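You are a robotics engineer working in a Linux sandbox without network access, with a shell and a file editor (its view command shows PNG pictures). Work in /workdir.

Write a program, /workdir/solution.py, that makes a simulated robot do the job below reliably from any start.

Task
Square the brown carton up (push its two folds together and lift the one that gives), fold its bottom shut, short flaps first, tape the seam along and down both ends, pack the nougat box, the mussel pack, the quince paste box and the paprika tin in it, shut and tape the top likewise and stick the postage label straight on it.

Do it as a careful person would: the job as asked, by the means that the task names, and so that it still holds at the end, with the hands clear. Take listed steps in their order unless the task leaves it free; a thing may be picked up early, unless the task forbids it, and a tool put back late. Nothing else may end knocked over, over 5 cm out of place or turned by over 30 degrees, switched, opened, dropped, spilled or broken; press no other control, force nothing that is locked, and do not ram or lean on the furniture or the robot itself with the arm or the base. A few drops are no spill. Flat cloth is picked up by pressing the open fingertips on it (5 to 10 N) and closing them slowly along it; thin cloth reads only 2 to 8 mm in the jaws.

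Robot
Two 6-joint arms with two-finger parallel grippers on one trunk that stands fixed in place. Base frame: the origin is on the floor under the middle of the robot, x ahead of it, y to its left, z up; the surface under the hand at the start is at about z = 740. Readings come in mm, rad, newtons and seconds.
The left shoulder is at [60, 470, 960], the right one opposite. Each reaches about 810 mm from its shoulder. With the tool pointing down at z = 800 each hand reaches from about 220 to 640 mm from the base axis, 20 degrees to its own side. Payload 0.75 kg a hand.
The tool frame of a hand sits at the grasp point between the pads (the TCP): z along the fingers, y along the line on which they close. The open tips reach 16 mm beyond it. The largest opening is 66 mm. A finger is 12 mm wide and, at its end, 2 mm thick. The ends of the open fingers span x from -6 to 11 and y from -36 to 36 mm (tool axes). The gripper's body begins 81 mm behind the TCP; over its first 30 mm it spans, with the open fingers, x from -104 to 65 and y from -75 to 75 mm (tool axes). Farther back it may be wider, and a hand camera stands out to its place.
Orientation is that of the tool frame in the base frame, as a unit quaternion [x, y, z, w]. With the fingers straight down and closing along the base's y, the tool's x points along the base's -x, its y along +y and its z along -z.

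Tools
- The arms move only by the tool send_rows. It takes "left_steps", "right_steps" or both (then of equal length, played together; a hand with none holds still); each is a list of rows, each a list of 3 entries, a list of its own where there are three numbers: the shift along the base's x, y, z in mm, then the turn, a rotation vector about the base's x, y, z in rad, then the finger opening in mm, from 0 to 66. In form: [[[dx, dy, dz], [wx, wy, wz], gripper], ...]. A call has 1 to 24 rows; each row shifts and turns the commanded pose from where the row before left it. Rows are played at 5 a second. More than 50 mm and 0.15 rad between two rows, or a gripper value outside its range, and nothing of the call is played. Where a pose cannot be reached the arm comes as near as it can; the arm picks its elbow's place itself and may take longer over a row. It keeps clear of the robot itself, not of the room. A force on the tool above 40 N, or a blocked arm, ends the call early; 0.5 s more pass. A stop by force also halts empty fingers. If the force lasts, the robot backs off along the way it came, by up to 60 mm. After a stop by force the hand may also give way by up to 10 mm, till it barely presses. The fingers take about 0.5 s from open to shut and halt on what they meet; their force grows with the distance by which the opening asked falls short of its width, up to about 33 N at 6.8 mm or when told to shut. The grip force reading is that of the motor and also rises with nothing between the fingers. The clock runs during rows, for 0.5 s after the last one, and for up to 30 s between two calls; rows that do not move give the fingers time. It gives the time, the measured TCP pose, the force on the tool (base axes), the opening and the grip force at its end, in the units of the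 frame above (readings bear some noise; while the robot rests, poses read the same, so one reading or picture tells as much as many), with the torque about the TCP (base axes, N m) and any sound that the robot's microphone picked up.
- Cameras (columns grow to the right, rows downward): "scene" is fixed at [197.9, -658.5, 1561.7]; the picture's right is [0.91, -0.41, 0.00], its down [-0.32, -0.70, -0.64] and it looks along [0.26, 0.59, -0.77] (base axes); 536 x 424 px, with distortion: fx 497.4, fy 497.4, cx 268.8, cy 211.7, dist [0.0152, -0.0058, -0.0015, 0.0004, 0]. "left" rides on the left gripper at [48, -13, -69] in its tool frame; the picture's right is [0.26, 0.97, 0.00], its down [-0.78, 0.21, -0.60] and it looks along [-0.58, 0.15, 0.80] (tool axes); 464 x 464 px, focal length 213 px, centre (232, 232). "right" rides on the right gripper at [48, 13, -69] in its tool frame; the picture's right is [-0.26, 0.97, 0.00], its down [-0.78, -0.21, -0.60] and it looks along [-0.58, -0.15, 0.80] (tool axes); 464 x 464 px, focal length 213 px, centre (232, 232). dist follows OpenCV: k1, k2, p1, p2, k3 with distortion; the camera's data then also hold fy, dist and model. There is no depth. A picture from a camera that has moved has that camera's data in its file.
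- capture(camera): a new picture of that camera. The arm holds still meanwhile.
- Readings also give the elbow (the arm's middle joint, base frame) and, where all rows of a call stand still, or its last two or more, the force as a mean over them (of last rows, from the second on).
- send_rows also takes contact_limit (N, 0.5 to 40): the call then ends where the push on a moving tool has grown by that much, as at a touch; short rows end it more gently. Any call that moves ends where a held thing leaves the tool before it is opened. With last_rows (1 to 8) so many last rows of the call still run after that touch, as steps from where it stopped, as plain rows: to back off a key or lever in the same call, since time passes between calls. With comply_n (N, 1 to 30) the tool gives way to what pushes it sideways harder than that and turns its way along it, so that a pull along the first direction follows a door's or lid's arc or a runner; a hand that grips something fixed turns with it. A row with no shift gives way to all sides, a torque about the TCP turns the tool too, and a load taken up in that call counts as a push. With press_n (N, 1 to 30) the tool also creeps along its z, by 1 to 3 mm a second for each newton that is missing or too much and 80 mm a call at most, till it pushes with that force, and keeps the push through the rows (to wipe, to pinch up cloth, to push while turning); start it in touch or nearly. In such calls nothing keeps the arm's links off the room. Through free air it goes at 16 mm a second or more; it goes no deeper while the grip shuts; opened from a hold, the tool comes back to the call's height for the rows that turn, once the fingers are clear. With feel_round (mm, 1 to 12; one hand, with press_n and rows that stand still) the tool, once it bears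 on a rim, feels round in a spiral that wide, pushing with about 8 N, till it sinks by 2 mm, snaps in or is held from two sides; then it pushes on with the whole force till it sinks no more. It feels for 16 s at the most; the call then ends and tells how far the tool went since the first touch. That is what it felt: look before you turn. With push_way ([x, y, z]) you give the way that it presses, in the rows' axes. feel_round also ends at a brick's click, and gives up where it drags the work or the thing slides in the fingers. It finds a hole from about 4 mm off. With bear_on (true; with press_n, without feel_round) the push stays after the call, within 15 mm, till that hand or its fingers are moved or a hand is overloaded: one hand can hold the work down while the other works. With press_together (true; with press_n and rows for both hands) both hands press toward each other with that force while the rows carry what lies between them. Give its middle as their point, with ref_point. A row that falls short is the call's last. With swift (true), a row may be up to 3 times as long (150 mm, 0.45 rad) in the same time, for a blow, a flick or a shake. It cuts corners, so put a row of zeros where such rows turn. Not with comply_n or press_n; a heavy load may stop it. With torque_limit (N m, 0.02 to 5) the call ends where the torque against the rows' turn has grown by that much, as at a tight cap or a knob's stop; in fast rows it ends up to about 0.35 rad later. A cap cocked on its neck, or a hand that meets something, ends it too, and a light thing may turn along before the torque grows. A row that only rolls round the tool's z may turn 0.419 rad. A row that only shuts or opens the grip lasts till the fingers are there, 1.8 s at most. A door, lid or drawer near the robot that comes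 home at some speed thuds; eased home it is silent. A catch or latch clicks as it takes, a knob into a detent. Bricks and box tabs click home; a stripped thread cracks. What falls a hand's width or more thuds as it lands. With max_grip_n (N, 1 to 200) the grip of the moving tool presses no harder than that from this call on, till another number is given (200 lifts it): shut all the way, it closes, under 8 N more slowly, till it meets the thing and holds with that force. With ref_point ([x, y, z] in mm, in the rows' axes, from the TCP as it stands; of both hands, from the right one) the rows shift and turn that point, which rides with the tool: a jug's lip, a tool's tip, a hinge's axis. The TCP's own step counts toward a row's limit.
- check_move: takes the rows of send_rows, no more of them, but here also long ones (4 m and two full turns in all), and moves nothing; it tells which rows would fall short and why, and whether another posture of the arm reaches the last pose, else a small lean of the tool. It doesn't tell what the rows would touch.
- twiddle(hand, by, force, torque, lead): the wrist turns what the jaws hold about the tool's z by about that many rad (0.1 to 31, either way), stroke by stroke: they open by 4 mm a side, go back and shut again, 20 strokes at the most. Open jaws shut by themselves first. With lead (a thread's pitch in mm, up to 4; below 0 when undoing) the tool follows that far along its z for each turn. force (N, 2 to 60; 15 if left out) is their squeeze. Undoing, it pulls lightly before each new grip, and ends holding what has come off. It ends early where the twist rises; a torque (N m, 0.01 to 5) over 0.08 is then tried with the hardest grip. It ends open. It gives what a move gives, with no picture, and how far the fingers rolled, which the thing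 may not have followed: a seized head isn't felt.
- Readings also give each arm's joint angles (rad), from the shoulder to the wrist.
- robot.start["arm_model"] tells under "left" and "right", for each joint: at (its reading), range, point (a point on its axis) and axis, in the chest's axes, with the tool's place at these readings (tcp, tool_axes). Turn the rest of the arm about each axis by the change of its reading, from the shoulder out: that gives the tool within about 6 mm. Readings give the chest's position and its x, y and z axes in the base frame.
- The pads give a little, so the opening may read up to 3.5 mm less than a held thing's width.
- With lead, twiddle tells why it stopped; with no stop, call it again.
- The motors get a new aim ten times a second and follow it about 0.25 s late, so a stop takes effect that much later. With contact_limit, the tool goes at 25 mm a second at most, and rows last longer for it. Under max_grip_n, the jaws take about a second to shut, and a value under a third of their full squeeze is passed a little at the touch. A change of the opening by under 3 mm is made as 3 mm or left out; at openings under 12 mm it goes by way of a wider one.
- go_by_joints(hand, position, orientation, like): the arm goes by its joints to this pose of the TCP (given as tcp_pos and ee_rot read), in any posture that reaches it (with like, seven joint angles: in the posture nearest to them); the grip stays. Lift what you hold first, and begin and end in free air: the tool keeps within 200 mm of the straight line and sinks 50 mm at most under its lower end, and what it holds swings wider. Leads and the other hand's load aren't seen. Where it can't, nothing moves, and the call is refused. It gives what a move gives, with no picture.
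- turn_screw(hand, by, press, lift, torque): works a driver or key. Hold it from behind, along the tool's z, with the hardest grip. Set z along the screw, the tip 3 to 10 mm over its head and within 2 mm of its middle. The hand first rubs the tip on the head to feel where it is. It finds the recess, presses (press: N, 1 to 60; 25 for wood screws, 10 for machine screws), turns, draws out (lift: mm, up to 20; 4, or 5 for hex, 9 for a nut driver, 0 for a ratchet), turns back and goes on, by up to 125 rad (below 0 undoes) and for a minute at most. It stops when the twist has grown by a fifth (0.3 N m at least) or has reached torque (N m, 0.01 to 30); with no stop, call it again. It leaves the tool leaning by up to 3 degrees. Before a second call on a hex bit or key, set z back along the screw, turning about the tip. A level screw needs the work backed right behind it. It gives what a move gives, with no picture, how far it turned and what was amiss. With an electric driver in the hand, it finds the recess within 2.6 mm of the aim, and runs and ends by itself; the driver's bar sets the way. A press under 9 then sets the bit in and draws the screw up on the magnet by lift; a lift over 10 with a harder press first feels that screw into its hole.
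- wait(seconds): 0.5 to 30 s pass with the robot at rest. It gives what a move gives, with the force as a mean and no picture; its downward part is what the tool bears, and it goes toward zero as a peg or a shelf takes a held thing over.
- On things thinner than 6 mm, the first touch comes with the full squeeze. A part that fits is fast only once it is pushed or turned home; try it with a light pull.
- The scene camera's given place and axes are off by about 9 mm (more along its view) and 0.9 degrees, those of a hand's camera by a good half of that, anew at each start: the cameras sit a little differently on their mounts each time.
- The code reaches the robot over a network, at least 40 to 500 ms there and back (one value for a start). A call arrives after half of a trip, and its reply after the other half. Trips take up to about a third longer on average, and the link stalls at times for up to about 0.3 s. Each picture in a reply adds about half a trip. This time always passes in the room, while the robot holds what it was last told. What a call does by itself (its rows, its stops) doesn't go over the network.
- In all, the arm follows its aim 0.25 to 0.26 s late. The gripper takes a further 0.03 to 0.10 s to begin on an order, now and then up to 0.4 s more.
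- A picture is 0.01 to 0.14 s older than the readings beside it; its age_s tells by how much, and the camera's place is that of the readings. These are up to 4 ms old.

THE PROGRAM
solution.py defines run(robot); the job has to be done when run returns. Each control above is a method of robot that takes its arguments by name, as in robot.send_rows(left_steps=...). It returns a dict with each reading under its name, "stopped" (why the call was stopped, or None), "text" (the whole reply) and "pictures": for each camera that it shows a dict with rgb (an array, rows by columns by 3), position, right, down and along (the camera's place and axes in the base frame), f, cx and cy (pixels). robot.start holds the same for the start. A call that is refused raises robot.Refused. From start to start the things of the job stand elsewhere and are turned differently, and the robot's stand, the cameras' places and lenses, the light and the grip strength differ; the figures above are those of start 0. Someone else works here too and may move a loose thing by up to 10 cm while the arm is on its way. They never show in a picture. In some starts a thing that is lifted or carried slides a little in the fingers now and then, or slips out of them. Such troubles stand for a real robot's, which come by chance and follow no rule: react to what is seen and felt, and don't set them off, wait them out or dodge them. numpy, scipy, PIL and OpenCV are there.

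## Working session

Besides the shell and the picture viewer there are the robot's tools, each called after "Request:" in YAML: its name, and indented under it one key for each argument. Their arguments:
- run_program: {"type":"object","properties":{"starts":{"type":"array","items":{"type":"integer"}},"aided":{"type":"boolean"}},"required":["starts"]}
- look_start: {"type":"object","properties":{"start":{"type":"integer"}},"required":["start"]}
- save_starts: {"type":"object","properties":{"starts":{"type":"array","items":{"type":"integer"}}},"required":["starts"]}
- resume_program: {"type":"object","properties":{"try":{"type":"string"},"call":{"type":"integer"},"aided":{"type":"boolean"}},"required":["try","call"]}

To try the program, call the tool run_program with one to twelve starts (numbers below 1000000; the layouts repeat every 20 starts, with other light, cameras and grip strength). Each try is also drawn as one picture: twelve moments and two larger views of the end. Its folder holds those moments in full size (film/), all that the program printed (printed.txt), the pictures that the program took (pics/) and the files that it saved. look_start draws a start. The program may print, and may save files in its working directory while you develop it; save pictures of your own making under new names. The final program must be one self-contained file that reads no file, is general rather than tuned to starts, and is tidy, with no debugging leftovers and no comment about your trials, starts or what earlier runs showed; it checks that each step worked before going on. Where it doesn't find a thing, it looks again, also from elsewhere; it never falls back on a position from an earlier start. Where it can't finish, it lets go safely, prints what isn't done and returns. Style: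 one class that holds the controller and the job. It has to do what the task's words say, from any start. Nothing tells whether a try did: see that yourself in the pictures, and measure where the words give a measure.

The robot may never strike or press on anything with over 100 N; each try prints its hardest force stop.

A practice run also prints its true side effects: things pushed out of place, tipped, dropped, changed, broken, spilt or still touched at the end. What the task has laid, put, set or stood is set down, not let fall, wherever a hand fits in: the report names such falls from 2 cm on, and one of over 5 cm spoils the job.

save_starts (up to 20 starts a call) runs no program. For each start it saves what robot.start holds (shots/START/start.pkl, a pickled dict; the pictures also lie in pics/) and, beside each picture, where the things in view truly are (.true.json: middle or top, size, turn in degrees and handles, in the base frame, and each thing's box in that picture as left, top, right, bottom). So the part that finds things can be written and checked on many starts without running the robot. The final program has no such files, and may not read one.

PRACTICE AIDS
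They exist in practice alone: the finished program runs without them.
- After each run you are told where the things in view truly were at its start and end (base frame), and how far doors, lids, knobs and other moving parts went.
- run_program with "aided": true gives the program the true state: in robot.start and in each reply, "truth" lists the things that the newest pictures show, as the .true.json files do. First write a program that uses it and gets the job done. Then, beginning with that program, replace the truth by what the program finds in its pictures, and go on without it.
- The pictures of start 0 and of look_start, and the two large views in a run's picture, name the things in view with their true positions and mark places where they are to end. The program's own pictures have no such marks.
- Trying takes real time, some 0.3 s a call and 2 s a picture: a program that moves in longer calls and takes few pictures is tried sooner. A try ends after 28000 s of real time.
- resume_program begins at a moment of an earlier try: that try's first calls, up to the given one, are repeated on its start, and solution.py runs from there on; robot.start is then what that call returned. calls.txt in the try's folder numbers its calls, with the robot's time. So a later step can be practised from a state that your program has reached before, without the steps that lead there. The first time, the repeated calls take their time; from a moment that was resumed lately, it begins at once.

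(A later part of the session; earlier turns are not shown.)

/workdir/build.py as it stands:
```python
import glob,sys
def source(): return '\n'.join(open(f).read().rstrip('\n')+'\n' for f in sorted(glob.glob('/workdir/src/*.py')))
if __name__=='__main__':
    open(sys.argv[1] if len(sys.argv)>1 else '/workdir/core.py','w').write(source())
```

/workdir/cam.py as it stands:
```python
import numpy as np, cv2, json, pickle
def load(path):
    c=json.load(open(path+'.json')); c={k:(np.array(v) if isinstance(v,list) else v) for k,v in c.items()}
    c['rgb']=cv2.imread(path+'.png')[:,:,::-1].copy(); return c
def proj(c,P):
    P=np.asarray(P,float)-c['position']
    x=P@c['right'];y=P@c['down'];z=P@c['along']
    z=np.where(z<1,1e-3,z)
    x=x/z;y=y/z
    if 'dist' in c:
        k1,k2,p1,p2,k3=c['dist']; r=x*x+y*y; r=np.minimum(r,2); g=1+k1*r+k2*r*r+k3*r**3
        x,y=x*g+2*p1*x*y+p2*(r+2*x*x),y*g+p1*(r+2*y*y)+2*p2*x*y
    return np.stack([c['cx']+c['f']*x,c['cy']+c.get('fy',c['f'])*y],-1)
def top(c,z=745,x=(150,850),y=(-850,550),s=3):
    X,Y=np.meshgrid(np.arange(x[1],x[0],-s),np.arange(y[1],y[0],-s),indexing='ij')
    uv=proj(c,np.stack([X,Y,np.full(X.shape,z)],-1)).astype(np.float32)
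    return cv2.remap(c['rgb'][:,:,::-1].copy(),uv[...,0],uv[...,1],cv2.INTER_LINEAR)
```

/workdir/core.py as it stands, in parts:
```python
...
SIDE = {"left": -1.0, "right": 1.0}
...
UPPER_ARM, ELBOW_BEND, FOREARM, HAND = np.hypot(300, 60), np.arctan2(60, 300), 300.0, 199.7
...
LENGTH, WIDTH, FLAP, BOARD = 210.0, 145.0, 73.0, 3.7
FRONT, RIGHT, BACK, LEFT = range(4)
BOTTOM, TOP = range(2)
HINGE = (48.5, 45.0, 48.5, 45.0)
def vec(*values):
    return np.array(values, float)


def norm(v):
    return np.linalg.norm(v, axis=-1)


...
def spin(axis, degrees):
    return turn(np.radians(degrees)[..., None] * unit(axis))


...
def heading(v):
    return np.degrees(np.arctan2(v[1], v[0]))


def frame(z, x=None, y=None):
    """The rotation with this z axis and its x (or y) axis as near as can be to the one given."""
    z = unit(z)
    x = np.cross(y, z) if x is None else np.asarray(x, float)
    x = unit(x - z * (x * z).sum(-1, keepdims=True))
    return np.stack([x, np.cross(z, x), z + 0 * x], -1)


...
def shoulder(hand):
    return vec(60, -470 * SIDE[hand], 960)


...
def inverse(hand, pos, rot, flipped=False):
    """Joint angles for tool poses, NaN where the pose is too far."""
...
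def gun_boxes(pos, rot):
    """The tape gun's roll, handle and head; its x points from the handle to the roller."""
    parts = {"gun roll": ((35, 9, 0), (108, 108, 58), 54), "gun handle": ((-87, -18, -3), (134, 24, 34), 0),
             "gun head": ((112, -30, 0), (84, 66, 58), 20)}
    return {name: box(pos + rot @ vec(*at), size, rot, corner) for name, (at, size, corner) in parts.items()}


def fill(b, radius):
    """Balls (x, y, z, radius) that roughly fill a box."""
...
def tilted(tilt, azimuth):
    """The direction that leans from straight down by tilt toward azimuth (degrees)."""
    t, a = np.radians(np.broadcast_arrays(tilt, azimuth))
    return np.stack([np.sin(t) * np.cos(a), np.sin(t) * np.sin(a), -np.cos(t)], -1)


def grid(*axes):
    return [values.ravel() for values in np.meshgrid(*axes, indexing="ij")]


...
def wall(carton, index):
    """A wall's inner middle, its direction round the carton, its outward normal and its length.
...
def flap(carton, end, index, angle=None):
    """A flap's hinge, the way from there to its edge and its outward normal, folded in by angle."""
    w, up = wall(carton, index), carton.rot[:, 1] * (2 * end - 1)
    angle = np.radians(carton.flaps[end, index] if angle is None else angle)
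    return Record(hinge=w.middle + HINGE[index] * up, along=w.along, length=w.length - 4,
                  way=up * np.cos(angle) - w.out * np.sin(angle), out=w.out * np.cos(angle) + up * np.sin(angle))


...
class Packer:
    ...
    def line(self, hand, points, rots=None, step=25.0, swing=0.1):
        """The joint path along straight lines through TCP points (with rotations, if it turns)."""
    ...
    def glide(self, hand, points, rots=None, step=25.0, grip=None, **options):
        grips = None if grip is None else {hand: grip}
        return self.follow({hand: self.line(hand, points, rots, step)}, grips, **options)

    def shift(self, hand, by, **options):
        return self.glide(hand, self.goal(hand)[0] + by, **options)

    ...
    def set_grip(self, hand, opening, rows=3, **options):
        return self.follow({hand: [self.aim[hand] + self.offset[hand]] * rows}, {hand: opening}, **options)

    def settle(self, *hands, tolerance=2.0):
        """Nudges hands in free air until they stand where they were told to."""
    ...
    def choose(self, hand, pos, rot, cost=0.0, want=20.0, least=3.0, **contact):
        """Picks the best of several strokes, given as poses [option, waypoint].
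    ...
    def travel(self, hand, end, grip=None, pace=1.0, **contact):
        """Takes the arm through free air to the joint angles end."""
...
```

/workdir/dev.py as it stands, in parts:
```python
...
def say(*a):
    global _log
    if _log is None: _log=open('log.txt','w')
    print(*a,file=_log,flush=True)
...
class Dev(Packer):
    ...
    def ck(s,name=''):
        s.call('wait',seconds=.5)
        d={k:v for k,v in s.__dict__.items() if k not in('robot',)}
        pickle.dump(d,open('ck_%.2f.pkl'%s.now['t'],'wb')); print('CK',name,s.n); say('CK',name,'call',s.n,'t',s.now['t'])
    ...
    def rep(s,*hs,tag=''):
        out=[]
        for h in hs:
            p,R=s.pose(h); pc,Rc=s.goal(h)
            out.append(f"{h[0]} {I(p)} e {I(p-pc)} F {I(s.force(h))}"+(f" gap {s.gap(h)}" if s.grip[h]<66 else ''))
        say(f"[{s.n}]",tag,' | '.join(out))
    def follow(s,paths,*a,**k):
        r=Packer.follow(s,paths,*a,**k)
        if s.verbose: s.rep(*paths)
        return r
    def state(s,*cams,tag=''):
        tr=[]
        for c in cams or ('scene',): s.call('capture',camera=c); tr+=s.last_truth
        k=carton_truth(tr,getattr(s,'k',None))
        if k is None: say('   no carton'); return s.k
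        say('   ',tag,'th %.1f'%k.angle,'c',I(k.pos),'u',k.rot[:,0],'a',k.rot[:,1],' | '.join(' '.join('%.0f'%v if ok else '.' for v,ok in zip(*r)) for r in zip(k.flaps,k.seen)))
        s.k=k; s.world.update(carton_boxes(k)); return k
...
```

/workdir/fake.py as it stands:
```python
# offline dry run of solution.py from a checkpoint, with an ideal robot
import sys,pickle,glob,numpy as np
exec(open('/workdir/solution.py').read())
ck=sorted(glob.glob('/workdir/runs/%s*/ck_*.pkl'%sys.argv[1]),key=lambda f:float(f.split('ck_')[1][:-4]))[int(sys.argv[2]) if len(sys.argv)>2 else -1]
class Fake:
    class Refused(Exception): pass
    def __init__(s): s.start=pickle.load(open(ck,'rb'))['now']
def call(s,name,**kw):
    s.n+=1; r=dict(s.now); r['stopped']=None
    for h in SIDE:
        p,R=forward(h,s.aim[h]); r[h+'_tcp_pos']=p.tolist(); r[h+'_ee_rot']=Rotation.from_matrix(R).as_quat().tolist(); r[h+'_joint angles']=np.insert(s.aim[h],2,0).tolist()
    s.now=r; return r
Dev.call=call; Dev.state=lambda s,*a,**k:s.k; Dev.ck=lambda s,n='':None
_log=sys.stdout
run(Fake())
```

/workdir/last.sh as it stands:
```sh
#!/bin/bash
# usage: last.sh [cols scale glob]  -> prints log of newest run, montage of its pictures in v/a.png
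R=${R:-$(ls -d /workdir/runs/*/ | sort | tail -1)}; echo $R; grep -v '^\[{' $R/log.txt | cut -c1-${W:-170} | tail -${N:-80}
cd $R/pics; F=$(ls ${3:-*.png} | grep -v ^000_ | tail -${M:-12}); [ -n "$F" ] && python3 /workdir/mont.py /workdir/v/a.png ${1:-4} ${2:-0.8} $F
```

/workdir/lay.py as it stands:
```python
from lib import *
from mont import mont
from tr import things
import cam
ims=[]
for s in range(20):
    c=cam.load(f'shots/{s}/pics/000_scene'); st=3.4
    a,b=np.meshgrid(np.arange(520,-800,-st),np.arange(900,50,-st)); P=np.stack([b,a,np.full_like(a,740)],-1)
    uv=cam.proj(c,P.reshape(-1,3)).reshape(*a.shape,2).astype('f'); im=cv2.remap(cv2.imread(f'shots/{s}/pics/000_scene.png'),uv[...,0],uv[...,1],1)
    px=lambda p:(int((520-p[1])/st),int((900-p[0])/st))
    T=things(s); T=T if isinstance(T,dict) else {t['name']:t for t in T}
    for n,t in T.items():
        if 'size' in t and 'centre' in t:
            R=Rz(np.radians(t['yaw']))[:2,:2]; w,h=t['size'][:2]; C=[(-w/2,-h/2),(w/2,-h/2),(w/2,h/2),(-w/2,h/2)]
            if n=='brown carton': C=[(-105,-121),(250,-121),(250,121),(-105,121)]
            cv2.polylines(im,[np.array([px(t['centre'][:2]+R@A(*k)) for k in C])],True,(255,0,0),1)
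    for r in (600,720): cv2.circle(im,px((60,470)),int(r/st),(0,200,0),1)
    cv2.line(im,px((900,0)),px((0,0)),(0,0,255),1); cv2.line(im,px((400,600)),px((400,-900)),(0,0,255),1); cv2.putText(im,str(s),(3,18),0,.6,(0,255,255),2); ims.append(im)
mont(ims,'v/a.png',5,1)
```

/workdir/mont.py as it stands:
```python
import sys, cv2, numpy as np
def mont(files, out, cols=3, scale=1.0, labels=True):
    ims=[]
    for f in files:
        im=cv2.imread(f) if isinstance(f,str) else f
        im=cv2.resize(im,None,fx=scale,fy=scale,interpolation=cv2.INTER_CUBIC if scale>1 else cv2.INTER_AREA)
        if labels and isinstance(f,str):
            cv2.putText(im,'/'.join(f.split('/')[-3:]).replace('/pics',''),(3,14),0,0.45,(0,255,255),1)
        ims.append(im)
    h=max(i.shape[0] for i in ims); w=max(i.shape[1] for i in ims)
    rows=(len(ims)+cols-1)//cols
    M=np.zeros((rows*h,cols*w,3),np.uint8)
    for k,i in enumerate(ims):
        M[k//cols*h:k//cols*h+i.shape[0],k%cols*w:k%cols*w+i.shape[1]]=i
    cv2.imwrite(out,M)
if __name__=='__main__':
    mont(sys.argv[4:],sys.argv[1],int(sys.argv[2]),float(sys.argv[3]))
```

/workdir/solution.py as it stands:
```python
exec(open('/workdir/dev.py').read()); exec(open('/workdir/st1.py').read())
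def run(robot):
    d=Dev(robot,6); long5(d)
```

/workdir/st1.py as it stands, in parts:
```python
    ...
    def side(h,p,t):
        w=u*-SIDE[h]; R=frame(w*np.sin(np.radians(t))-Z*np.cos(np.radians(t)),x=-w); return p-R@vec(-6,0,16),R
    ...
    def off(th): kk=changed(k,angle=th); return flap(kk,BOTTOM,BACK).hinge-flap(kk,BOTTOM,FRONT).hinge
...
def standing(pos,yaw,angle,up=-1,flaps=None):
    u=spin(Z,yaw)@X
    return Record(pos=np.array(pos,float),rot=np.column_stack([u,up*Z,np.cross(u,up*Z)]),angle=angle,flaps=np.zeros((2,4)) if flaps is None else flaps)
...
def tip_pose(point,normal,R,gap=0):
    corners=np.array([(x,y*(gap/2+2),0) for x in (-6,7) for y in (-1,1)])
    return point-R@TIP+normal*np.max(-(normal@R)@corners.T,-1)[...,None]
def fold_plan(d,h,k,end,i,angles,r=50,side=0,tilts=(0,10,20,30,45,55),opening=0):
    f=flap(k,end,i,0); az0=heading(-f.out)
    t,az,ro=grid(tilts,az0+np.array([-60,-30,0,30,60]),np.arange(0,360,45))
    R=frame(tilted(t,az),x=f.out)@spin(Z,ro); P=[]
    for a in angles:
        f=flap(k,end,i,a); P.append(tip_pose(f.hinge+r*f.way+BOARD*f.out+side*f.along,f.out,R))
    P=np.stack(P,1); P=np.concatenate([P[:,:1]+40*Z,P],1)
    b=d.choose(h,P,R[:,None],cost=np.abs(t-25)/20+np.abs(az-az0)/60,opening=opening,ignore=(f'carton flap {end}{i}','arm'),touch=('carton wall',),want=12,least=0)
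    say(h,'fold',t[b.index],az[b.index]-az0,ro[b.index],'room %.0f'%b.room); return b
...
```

```bash
cd /workdir && M=8 ./last.sh 4 0.8
```

```text
/workdir/runs/056_start6/
loaded /workdir/runs/049_start6/ck_169.00.pkl
     th 79.7 c 383 -151 861 u [-1.  0. -0.] a [ 0. -0. -1.] -1 18 -1 -1 | . . 0 .
crease -15 0 0 0 room 18 66 66 66 66 66 66 66 66 66 60 45 32 66 66 66
     th 87.3 c 388 -160 863 u [-1.    0.05 -0.01] a [ 0.01 -0.   -1.  ] -1 100 -2 -1 | -0 -1 2 .
[154]  r 286 -136 877 e 2 1 2 F 2 -0 7 gap 30.1
     th 86.0 c 383 -159 863 u [-1.    0.06 -0.02] a [ 0.02 -0.   -1.  ] -1 148 -2 . | 0 -1 1 .
    free th 87.3 c 376 -157 861 u [-1.    0.07  0.  ] a [-0.  0. -1.] -1 98 -2 -1 | . -1 . .
   tight: carton flap 02 10 @8 (51 13 -84); carton flap 00 16 @9 (-78 0 -120)
crease 0 0 0 180 room 10 66 66 66 66 66 66 66 66 66 60 45 32 66 66 66
     th 87.6 c 373 -156 861 u [-1.    0.07 -0.  ] a [ 0.  0. -1.] -1 86 -2 104 | 1 . 0 -1
[169]  r 475 -163 878 e -1 -0 3 F -15 -8 2 gap 30.1
     th 87.5 c 372 -158 862 u [-1.    0.06  0.01] a [-0.01  0.   -1.  ] -1 86 -2 148 | 1 . 1 -1
    free th 87.3 c 381 -157 861 u [-1.    0.06 -0.  ] a [ 0. -0. -1.] -1 86 -2 90 | . . . -1
CK creased call 175 t 212.4
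   tight: carton flap 02 1 @3 (-95 15 -107); carton flap 03 17 @9 (-11 7 -15)
sweep 0 0 90 room 1
[180]  r 389 -79 987 e 0 2 7 F 10 8 2 gap 0.0
     th 87.3 c 381 -158 861 u [-1.    0.06 -0.  ] a [ 0. -0. -1.] 2 86 -2 90 | 0 . . -1
[182]  r 387 -98 986 e -1 4 13 F 8 9 6 gap 0.0
     th 87.3 c 380 -169 861 u [-1.    0.05 -0.  ] a [ 0.  0. -1.] 8 86 -2 88 | -2 . . -1
[184]  r 386 -124 985 e -1 6 33 F 4 5 26 gap 0.0
     th 87.3 c 379 -188 859 u [-1.    0.05  0.  ] a [ 0.    0.02 -1.  ] 11 86 -0 88 | -4 . . .
[186]  r 385 -133 929 e -1 0 1 F -8 -8 1 gap 0.0
     th 87.3 c 379 -206 861 u [-1.    0.06 -0.  ] a [ 0.  0. -1.] 34 86 -2 89 | -1 -1 . -1
[188]  r 387 -123 916 e 0 3 11 F -9 -7 9 gap 0.0
     th 87.3 c 379 -205 864 u [-1.    0.06  0.  ] a [-0.   -0.03 -1.  ] 25 86 -2 88 | -0 -1 . -1
    free th 87.3 c 379 -210 861 u [-1.    0.06 -0.  ] a [ 0. -0. -1.] 25 86 -2 88 | -0 . . -1
CK three call 192 t 233.0
sweep 0 0 90 room 12
[196]  r 370 -287 986 e -0 -0 6 F -9 -9 10 gap 0.0
     th 87.5 c 379 -208 861 u [-1.    0.06  0.  ] a [-0. -0. -1.] 25 86 4 88 | . -1 3 .
[198]  r 372 -266 983 e -0 -1 10 F -7 -8 12 gap 0.0
     th 88.2 c 379 -207 861 u [-1.    0.06  0.  ] a [-0. -0. -1.] 25 86 20 87 | . -1 . -1
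[200]  r 374 -237 956 e 0 0 4 F -7 -7 6 gap 0.0
     th 88.9 c 377 -214 861 u [-1.    0.06 -0.  ] a [ 0.  0. -1.] 24 88 56 87 | -0 -1 . -1
[202]  r 375 -234 931 e 1 -0 3 F 9 8 2 gap 0.0
     th 88.6 c 380 -163 861 u [-1.    0.07  0.  ] a [-0.  0. -1.] 24 87 34 86 | 2 -1 . -1
[204]  r 374 -239 915 e 1 2 10 F 5 5 10 gap 0.0
     th 88.6 c 380 -158 861 u [-1.    0.06  0.  ] a [-0.  0. -1.] 24 86 27 86 | 2 -1 . -1
    free th 88.6 c 380 -158 861 u [-1.    0.06  0.  ] a [-0. -0. -1.] 24 86 26 86 | . -1 . .
CK four call 208 t 252.5
```

```bash
cd /workdir; ls v | head -50; grep -l gun runs/*/solution.py 2>/dev/null | head
```

```text
a.png
b.png
c.png
camfit.pkl
lay.png
runs/019_start6/solution.py
runs/020_start6/solution.py
runs/021_start6/solution.py
runs/022_start6/solution.py
runs/026_start6/solution.py
runs/027_start6/solution.py
```

```bash
cd /workdir && cat runs/021_start6/solution.py | head -40; ls runs/02[0-2]_start6/pics runs/02[67]_start6/pics | head -80
```

```text
import sys; sys.path.insert(0,'/workdir')
from lib import *
def run(robot):
    d=Ctl(robot,DQS[6]); out=[]; G=A(459,-477,777)
    R=toolR(tilt(45,0),[1,0,0]); P=G+A(-52,-18,-9)
    say(ik('right',P,R,flip=0),ik('right',P,R,flip=1))
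    f=0 if ok(ik('right',P,R,flip=0)) else 1
    d.goj('right',P+[-20,0,100],R,f); d.go('right',P+[-20,0,40]); d.go('right',P,v=10); d.settle('right'); d.cap('right')
    d.go('right',g=0,n=4); d.cap('right'); d.ck('gripped')
    d.go('right',P+[0,0,150],v=15); d.cap('right'); d.cap('scene'); d.tr('red tape')
    Rg=np.column_stack([A(0,0,-1),A(1,0,0),A(0,-1,0)]); R2=Rg@R
    say(ik('right',A(420,-100,1120),R2,flip=0),ik('right',A(420,-100,1120),R2,flip=1))
    d.go('left',A(350,250,1050))
    d.goj('right',A(420,-120,1120),R2,0 if ok(ik('right',A(420,-120,1120),R2,flip=0)) else 1); d.cap('right'); d.cap('scene'); d.tr('red tape'); d.ck('held')
    p,R=d.true('right'); ro=p+Rg@A(194,-32,9); say('roller',ro)
    for e in ((0,150,20),(60,130,20),(-90,110,20),(30,110,-60),(-110,50,0)):
        c=view(d,'left',ro+A(*e),ro+[0,0,10])
        if c: out.append(c)
    pickle.dump((out,d.true('right')),open('gun.pkl','wb'))
runs/020_start6/pics:
000_left.json
000_left.png
000_right.json
000_right.png
000_scene.json
000_scene.png
007_right.json
007_right.png
009_right.json
009_right.png
013_right.json
013_right.png
015_right.json
015_right.png
016_scene.json
016_scene.png

runs/021_start6/pics:
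000_left.json
000_left.png
000_right.json
000_right.png
000_scene.json
000_scene.png
005_right.json
005_right.png
007_right.json
007_right.png
011_right.json
011_right.png
012_scene.json
012_scene.png

runs/022_start6/pics:
016_right.json
016_right.png
017_scene.json
017_scene.png
020_left.json
020_left.png
023_left.json
023_left.png
025_left.json
025_left.png
027_left.json
027_left.png

runs/026_start6/pics:
000_left.json
000_left.png
000_right.json
000_right.png
000_scene.json
000_scene.png
001_scene.json
001_scene.png

runs/027_start6/pics:
000_left.json
000_left.png
000_right.json
000_right.png
000_scene.json
000_scene.png
001_scene.json
001_scene.png
012_scene.json
012_scene.png
026_scene.json
026_scene.png
028_scene.json
028_scene.png
030_scene.json
030_scene.png
032_scene.json
032_scene.png
034_scene.json
034_scene.png
036_scene.json
```

```bash
cd /workdir && python3 mont.py v/a.png 4 1.0 runs/021_start6/pics/005_right.png runs/021_start6/pics/007_right.png runs/022_start6/pics/016_right.png runs/022_start6/pics/017_scene.png runs/022_start6/pics/02[0357]_left.png
```

```text
(no output)
```

View /workdir/v/a.png

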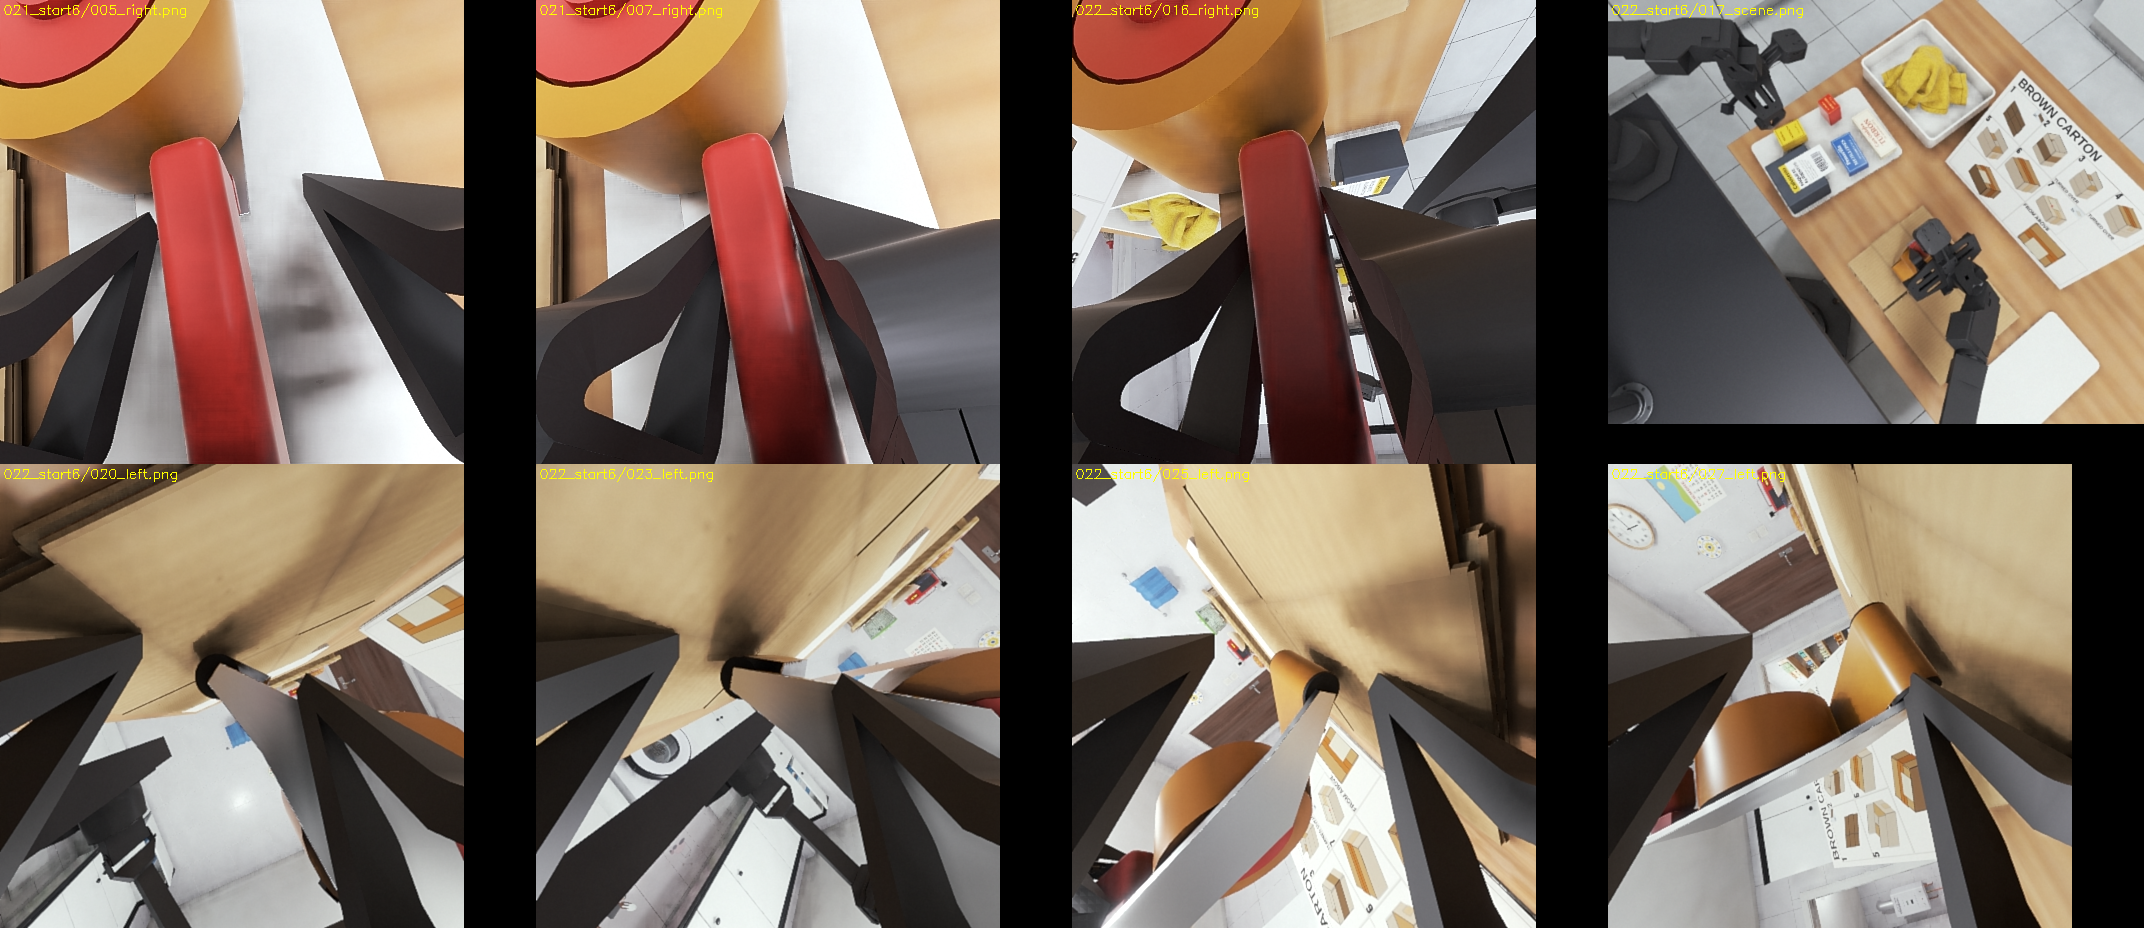

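```bash
cd /workdir && cat >> st1.py <<'EOF'
def tool_options(tilts,azimuths,rolls=(0,180)):
    t,az,ro=grid(tilts,azimuths,rolls); return frame(tilted(t,az),x=-Z)@spin(Z,ro),t,az,ro
def top_frame(k,end):
    up=k.rot[:,1]*(2*end-1); s=k.rot[:,0]*np.sign(k.rot[0,0]); v=np.cross(up,s)
    return k.pos+up*(HINGE[0]+BOARD),s,v,up
def long_flaps(d,k,end,r=52):
    top,s,v,up=top_frame(k,end); side={'left':FRONT,'right':BACK} if wall(k,FRONT).out@v>0 else {'left':BACK,'right':FRONT}; B={}
    for h,tilts,az in (('left',[45,52,60],heading(-v)+np.array([0,15,30])),('right',[35,45],heading(v)+np.array([-30,-15,0]))):
        R,t,a,ro=tool_options(tilts,az); P=[]
        for b in (-25,-25,0,15,30,45,60,75,90):
            f=flap(k,end,side[h],b); P.append(tip_pose(f.hinge+r*f.way+BOARD*f.out-4*up*(b==90),f.out,R))
        P[0]=P[0]+50*up
        if h=='left':
            for dz in (15,-10): P.append(tip_pose(top-50*s-18*v+dz*up,up,R))
        B[h]=d.choose(h,np.stack(P,1),R[:,None],cost=np.abs(t-(60 if h=='left' else 40))/10+np.abs(a-heading(v*SIDE[h]))/40,opening=0,ignore=(f'carton flap {end}','arm'),touch=('carton wall',),want=12,least=0)
        say(h,t[B[h].index],a[B[h].index],ro[B[h].index])
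    d.verbose=False
    for h in ('right','left'): d.travel(h,B[h].q[0],grip=0)
    go=lambda js,step=10:d.follow({h:d.line(h,B[h].pos[js],step=step) for h in SIDE})
    go([1],25); d.settle(*SIDE); d.verbose=True
    for js in ([2,3,4],[5,6],[7,8]): go(js); d.state()
    d.glide('left',[B['left'].pos[8]+15*up,B['left'].pos[9],B['left'].pos[10]],step=12); d.state()
    d.shift('right',90*up-40*v); d.rep('left'); return d.state('scene','right')
GRIP=vec(-52,-18,-9); GRIP_ROT=frame(tilted(45,0),x=X); ROLLER=vec(141.5,-50.5,0)
def take_gun(d,G=vec(459,-477,777),Rg=np.eye(3)):
    R=Rg@GRIP_ROT; P=G+Rg@GRIP; d.verbose=False
    b=d.choose('right',np.array([[P+vec(-20,0,100),P+vec(-20,0,40),P,P+120*Z]]),R,opening=66,touch=('gun','red'),least=-20)
    d.travel('right',b.q[0],grip=60); d.glide('right',b.pos[1]); d.settle('right'); d.glide('right',b.pos[2],step=10); d.settle('right'); d.set_grip('right',0,rows=4)
    for n in list(d.world):
        if n in('gun roll','gun handle','gun head'): d.world.pop(n)
    d.load['right']=np.vstack([fill(x,20) for x in gun_boxes(-GRIP@GRIP_ROT,GRIP_ROT.T).values()])
    d.verbose=True; d.glide('right',b.pos[3],step=15)
def gun_pose(roller,lean,s,up):
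    Rg=spin(np.cross(s,up),np.asarray(lean,float))@np.column_stack([-up,s,np.cross(-up,s)])
    return roller+Rg@(GRIP-ROLLER),Rg@GRIP_ROT
def tape_path(k,end,down=55,wall_push=4,top_push=7,lean=58):
    top,s,v,up=top_frame(k,end); E=LENGTH/2+BOARD; rw,rt=12-wall_push,12-top_push
    W=[(E+35,40,0),(E+30,-down,0),(E+rw,-down,0),(E+rw,0,0),(E+rw*.7,rt*.7,3),(E,rt,6),(0,rt,25),(-E,rt,lean),(-E-rw*.7,rt*.7,lean),(-E-rw,0,lean),(-E-rw,-down,lean)]
    return [gun_pose(top+a*s+z*up,l,s,up) for a,z,l in W],W
def long6(d):
    k=d.state(); k=long_flaps(d,k,BOTTOM); d.ck('shut')
    take_gun(d); d.ck('gun')
    T,W=tape_path(k,BOTTOM); P=np.array([p for p,_ in T]); R=np.array([r for _,r in T])
    for fl in (0,1): q=inverse('right',P,R,fl); say(q)
    b=d.choose('right',P[None],R[None],touch=('carton',),ignore=('carton flap 0',),least=-40); say(b.room)
EOF
cat > solution.py <<'EOF'
exec(open('/workdir/dev.py').read()); exec(open('/workdir/st1.py').read())
def run(robot):
    d=Dev(robot,6); long6(d)
EOF
python3 fake.py 056 0 2>&1 | grep -v '^\[[0-9]' | tail -40
```

```text
loaded /workdir/runs/056_start6/ck_212.40.pkl
left 60 -93.17085248793688 180
right 35 86.82914751206312 0
   no option
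Traceback (most recent call last):
  File "/workdir/fake.py", line 15, in <module>
    run(Fake())
    ~~~^^^^^^^^
  File "<string>", line 3, in run
  File "<string>", line 415, in long6
  File "<string>", line 401, in take_gun
AttributeError: 'NoneType' object has no attribute 'q'
```

```bash
cd /workdir && cat > /tmp/t.py <<'EOF'
exec(open('/workdir/dev.py').read()); exec(open('/workdir/st1.py').read())
G=vec(459,-477,777)
for yaw in (-15,-8,0,8,15):
  for fl in (0,1): Rg=spin(Z,yaw); print(yaw,inverse('right',G+Rg@GRIP,Rg@GRIP_ROT,fl))
k=standing((381,-157,862),180,90)
T,W=tape_path(k,BOTTOM); P=np.array([p for p,_ in T]); R=np.array([r for _,r in T])
print(np.c_[inverse('right',P,R,0),inverse('right',P,R,1)[:,3:],norm(P-HAND*R[:,:,2]-shoulder('right')),P])
EOF
python3 /tmp/t.py; python3 lay.py 2>/dev/null | head -25
```

```text
-15 [ 0.12  0.43  2.61 -2.71  0.69 -0.06]
-15 [ 0.12  0.43  2.61  0.43 -0.69  3.08]
-8 [ 0.01  0.43  2.63 -2.98  0.7  -0.02]
-8 [ 0.01  0.43  2.63  0.16 -0.7   3.12]
0 [-0.12  0.43  2.62  3.01  0.69  0.02]
0 [-0.12  0.43  2.62 -0.13 -0.69 -3.12]
8 [-0.24  0.43  2.59  2.71  0.67  0.07]
8 [-0.24  0.43  2.59 -0.43 -0.67 -3.07]
15 [-0.33  0.44  2.54  2.44  0.66  0.14]
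15 [-0.33  0.44  2.54 -0.7  -0.66 -3.  ]
[[    nan     nan     nan     nan     nan     nan     nan     nan     nan  622.96  557.2  -148.   1147.7 ]
 [   0.35    0.63    0.85    0.74    1.39   -1.25   -2.4    -1.39    1.89  574.16  552.2  -148.   1052.7 ]
 [   0.37    0.53    1.02    0.75    1.33   -1.29   -2.39   -1.33    1.85  555.42  530.2  -148.   1052.7 ]
 [   0.37    0.57    0.78    0.72    1.48   -1.15   -2.42   -1.48    1.99  580.73  530.2  -148.   1107.7 ]
 [   0.38    0.47    0.92    0.71    1.4    -1.21   -2.43   -1.4     1.94  567.13  517.63 -148.   1112.64]
 [   0.4     0.38    1.06    0.7     1.32   -1.26   -2.44   -1.32    1.88  549.86  501.8  -148.   1115.04]
 [   0.71   -0.27    1.94    0.54    0.73   -1.31   -2.61   -0.73    1.84  390.77  328.68 -148.   1108.31]
 [   1.86   -0.47    2.49   -1.42    0.91    0.7     1.72   -0.91   -2.44  250.15  125.43 -148.   1049.3 ]
 [   1.89   -0.46    2.49   -1.42    0.93    0.72    1.72   -0.93   -2.43  250.45  119.83 -148.   1047.8 ]
 [   1.9    -0.45    2.49   -1.43    0.94    0.74    1.72   -0.94   -2.4   248.78  117.43 -148.   1044.3 ]
 [   1.9    -0.3     2.6    -1.62    0.92    1.05    1.53   -0.92   -2.09  217.75  117.43 -148.    989.3 ]]
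```

```bash
cd /workdir && python3 - <<'EOF'
s=open('st1.py').read()
s=s.replace("""    R=Rg@GRIP_ROT; P=G+Rg@GRIP; d.verbose=False
    b=d.choose('right',np.array([[P+vec(-20,0,100),P+vec(-20,0,40),P,P+120*Z]]),R,opening=66,touch=('gun','red'),least=-20)""","""    off=vec(0,2,-2,4,-4,6,-6); R=(spin(Z,off)@Rg@GRIP_ROT)[:,None]; P=G+Rg@GRIP; d.verbose=False
    b=d.choose('right',np.array([[P+vec(-20,0,100),P+vec(-20,0,40),P,P+120*Z]]),R,cost=np.abs(off)/2,opening=66,touch=('gun','red'),least=-20); say('gun yaw',off[b.index])""")
s=s.replace("W=[(E+35,40,0),(E+30,-down,0)","W=[(E+22,25,4),(E+26,-down,0)")
s=s[:s.index("def long6")]+'''def long6(d):
    k=d.state(); k=long_flaps(d,k,BOTTOM); d.ck('shut')
    take_gun(d); d.ck('gun')
'''
open('st1.py','w').write(s)
EOF
python3 fake.py 056 0 2>&1 | grep -v '^\[[0-9]' | tail -40; grep -n wait runs/056_start6/calls.txt | tail -5
```

```text
loaded /workdir/runs/056_start6/ck_212.40.pkl
left 60 -93.17085248793688 180
right 35 86.82914751206312 0
   tight: gun handle 8 @2 (-45 0 -120); table 13 @2 (-4 -34 15)
gun yaw 2.0
155:155 185.7 s wait
170:170 208.1 s wait
175:175 212.4 s wait
192:192 233.0 s wait
208:208 252.5 s wait
```

Request:
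resume_program:
  try: "runs/056_start6"
  call: 175
  aided: true

```text
start 6: the program ran to its end; ended at 252 s after 27 calls; force stops 0; side effects: carton back bottom is still touched; pc gun is still touched; carton front bottom is still touched; picture: runs/057_start6/film.png
truly, at the start (base frame, mm): brown carton middle [431.0, -128.0, 742.0], turned -90.0 degrees; nougat box middle [572.0, 200.0, 759.0], turned 87.0 degrees; brown carton inside top [388.0, -128.0, 816.0], turned -90.0 degrees; mussel pack middle [486.0, 193.0, 762.0], turned 82.0 degrees; quince paste box middle [398.0, 326.0, 766.0], turned 81.0 degrees; paprika tin middle [518.0, 315.0, 781.0], turned 91.0 degrees; postage label middle [372.0, 203.0, 823.0], turned 85.0 degrees; label feeder middle [346.0, 206.0, 785.0], turned 85.0 degrees; brown carton left bottom flap middle [349.0, -95.0, 748.0], turned to 0.0 degrees (shut 90.0, open 0.0); brown carton front bottom flap middle [345.0, -128.0, 742.0], turned to 0.0 degrees (shut 90.0, open 0.0); brown carton left wall middle [431.0, -95.0, 748.0], turned to 2.0 degrees (shut 90.0, open 0.0); parcel board middle [451.0, 246.0, 744.0], turned 85.0 degrees; brown carton left top flap middle [512.0, -95.0, 748.0], turned to 0.0 degrees (shut 90.0, open 0.0); brown carton back bottom flap middle [346.0, -273.0, 751.0], turned to 0.0 degrees (shut 90.0, open 0.0); brown carton front top flap middle [516.0, -128.0, 742.0], turned to 0.0 degrees (shut 90.0, open 0.0); brown carton back wall middle [431.0, -273.0, 751.0], turned to 178.0 degrees (shut 90.0, open 0.0)
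truly, at the end (base frame, mm): brown carton middle [376.0, -80.0, 861.0], turned 176.0 degrees; nougat box middle [572.0, 200.0, 759.0], turned 87.0 degrees; brown carton inside top [370.0, -154.0, 904.0], turned 176.0 degrees; mussel pack middle [486.0, 193.0, 762.0], turned 82.0 degrees; quince paste box middle [398.0, 326.0, 766.0], turned 81.0 degrees; paprika tin middle [518.0, 315.0, 781.0], turned 91.0 degrees; postage label middle [372.0, 203.0, 823.0], turned 85.0 degrees; brown carton right bottom flap middle [304.0, -148.0, 906.0], turned to 89.6 degrees (shut 90.0, open 0.0); brown carton back bottom flap middle [374.0, -192.0, 911.0], turned to 88.4 degrees (shut 90.0, open 0.0); brown carton front bottom flap middle [373.0, -117.0, 913.0], turned to 85.5 degrees (shut 90.0, open 0.0); red tape gun middle [454.0, -478.0, 892.0], turned 2.0 degrees; brown carton right wall middle [267.0, -147.0, 861.0], turned to 92.4 degrees (shut 90.0, open 0.0); brown carton back wall middle [371.0, -229.0, 861.0], turned to 87.6 degrees (shut 90.0, open 0.0); brown carton left bottom flap middle [443.0, -161.0, 906.0], turned to 89.6 degrees (shut 90.0, open 0.0); tape gun board middle [460.0, -490.0, 744.0], turned -90.0 degrees; brown carton right top flap middle [266.0, -147.0, 780.0], turned to -1.2 degrees (shut 90.0, open 0.0)
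truly, parts that move: brown carton left bottom flap turns from 90 (shut) to 0 (open) degrees: 0 at the start, -0.8 to 147.6 on the way, 89.6 at the end; brown carton front bottom flap turns from 90 (shut) to 0 (open) degrees: 0 at the start, -1.3 to 85.5 on the way, 85.5 at the end; brown carton left wall turns from 90 (shut) to 0 (open) degrees: 2 at the start, 2 to 92.5 on the way, 92.4 at the end; brown carton left top flap turns from 90 (shut) to 0 (open) degrees: 0 at the start, -1.3 to 0 on the way, -1.3 at the end; brown carton back bottom flap turns from 90 (shut) to 0 (open) degrees: 0 at the start, -2 to 88.6 on the way, 88.4 at the end; brown carton front top flap turns from 90 (shut) to 0 (open) degrees: 0 at the start, -0.3 to 2.2 on the way, 2.1 at the end; brown carton back wall turns from 90 (shut) to 0 (open) degrees: 178 at the start, 87.5 to 178 on the way, 87.6 at the end; brown carton right bottom flap turns from 90 (shut) to 0 (open) degrees: 18.3 at the start, 18.3 to 147.8 on the way, 89.6 at the end
CK shut 194
CK gun 202
```

```bash
cd /workdir && M=6 ./last.sh 3 1
```

```text
/workdir/runs/057_start6/
loaded /workdir/runs/056_start6/ck_212.40.pkl
     th 87.3 c 381 -157 861 u [-1.    0.06 -0.  ] a [ 0. -0. -1.] -1 86 -2 90 | . . . -1
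left 60 -93.17085248793688 180
right 35 86.82914751206312 0
[183]  l 396 -88 969 e 8 6 4 F -8 16 2 gap 0.0 | r 377 -223 971 e 3 -6 0 F -8 -12 2 gap 0.0
     th 88.2 c 382 -156 861 u [-1.    0.07 -0.  ] a [ 0. -0. -1.] 22 86 21 86 | 1 . 1 .
[185]  l 395 -106 957 e 8 6 8 F -6 17 5 gap 0.0 | r 380 -199 954 e 4 -4 2 F -5 -9 4 gap 0.0
     th 88.7 c 382 -155 861 u [-1.    0.07 -0.  ] a [ 0. -0. -1.] 45 88 53 88 | 1 . 0 .
[187]  l 391 -122 934 e 5 1 12 F -7 12 8 gap 0.0 | r 380 -188 931 e 4 -2 5 F 3 -2 9 gap 0.0
     th 88.7 c 382 -154 861 u [-1.    0.07 -0.  ] a [ 0.  0. -1.] 76 90 87 89 | 2 . -0 .
[189]  l 332 -159 924 e 0 -1 7 F -3 3 6 gap 0.0
     th 92.5 c 374 -154 861 u [-1.    0.07  0.  ] a [-0.  0. -1.] 85 90 89 90 | . -1 0 .
[191]  r 373 -228 1017 e -1 -1 1 F 0 0 -7 gap 0.0
[191]  l 331 -159 922 e 0 -1 6 F -3 5 5 gap 0.0
     th 92.4 c 374 -155 861 u [-1.    0.07  0.  ] a [-0. -0. -1.] 85 90 88 90 | 2 -1 0 .
CK shut call 194 t 234.0
   tight: gun handle 8 @2 (-45 0 -120); table 13 @2 (-4 -34 15)
gun yaw 2.0
[201]  r 404 -494 882 e -3 1 -6 F 3 -3 -7 gap 21.7
CK gun call 202 t 251.7
```

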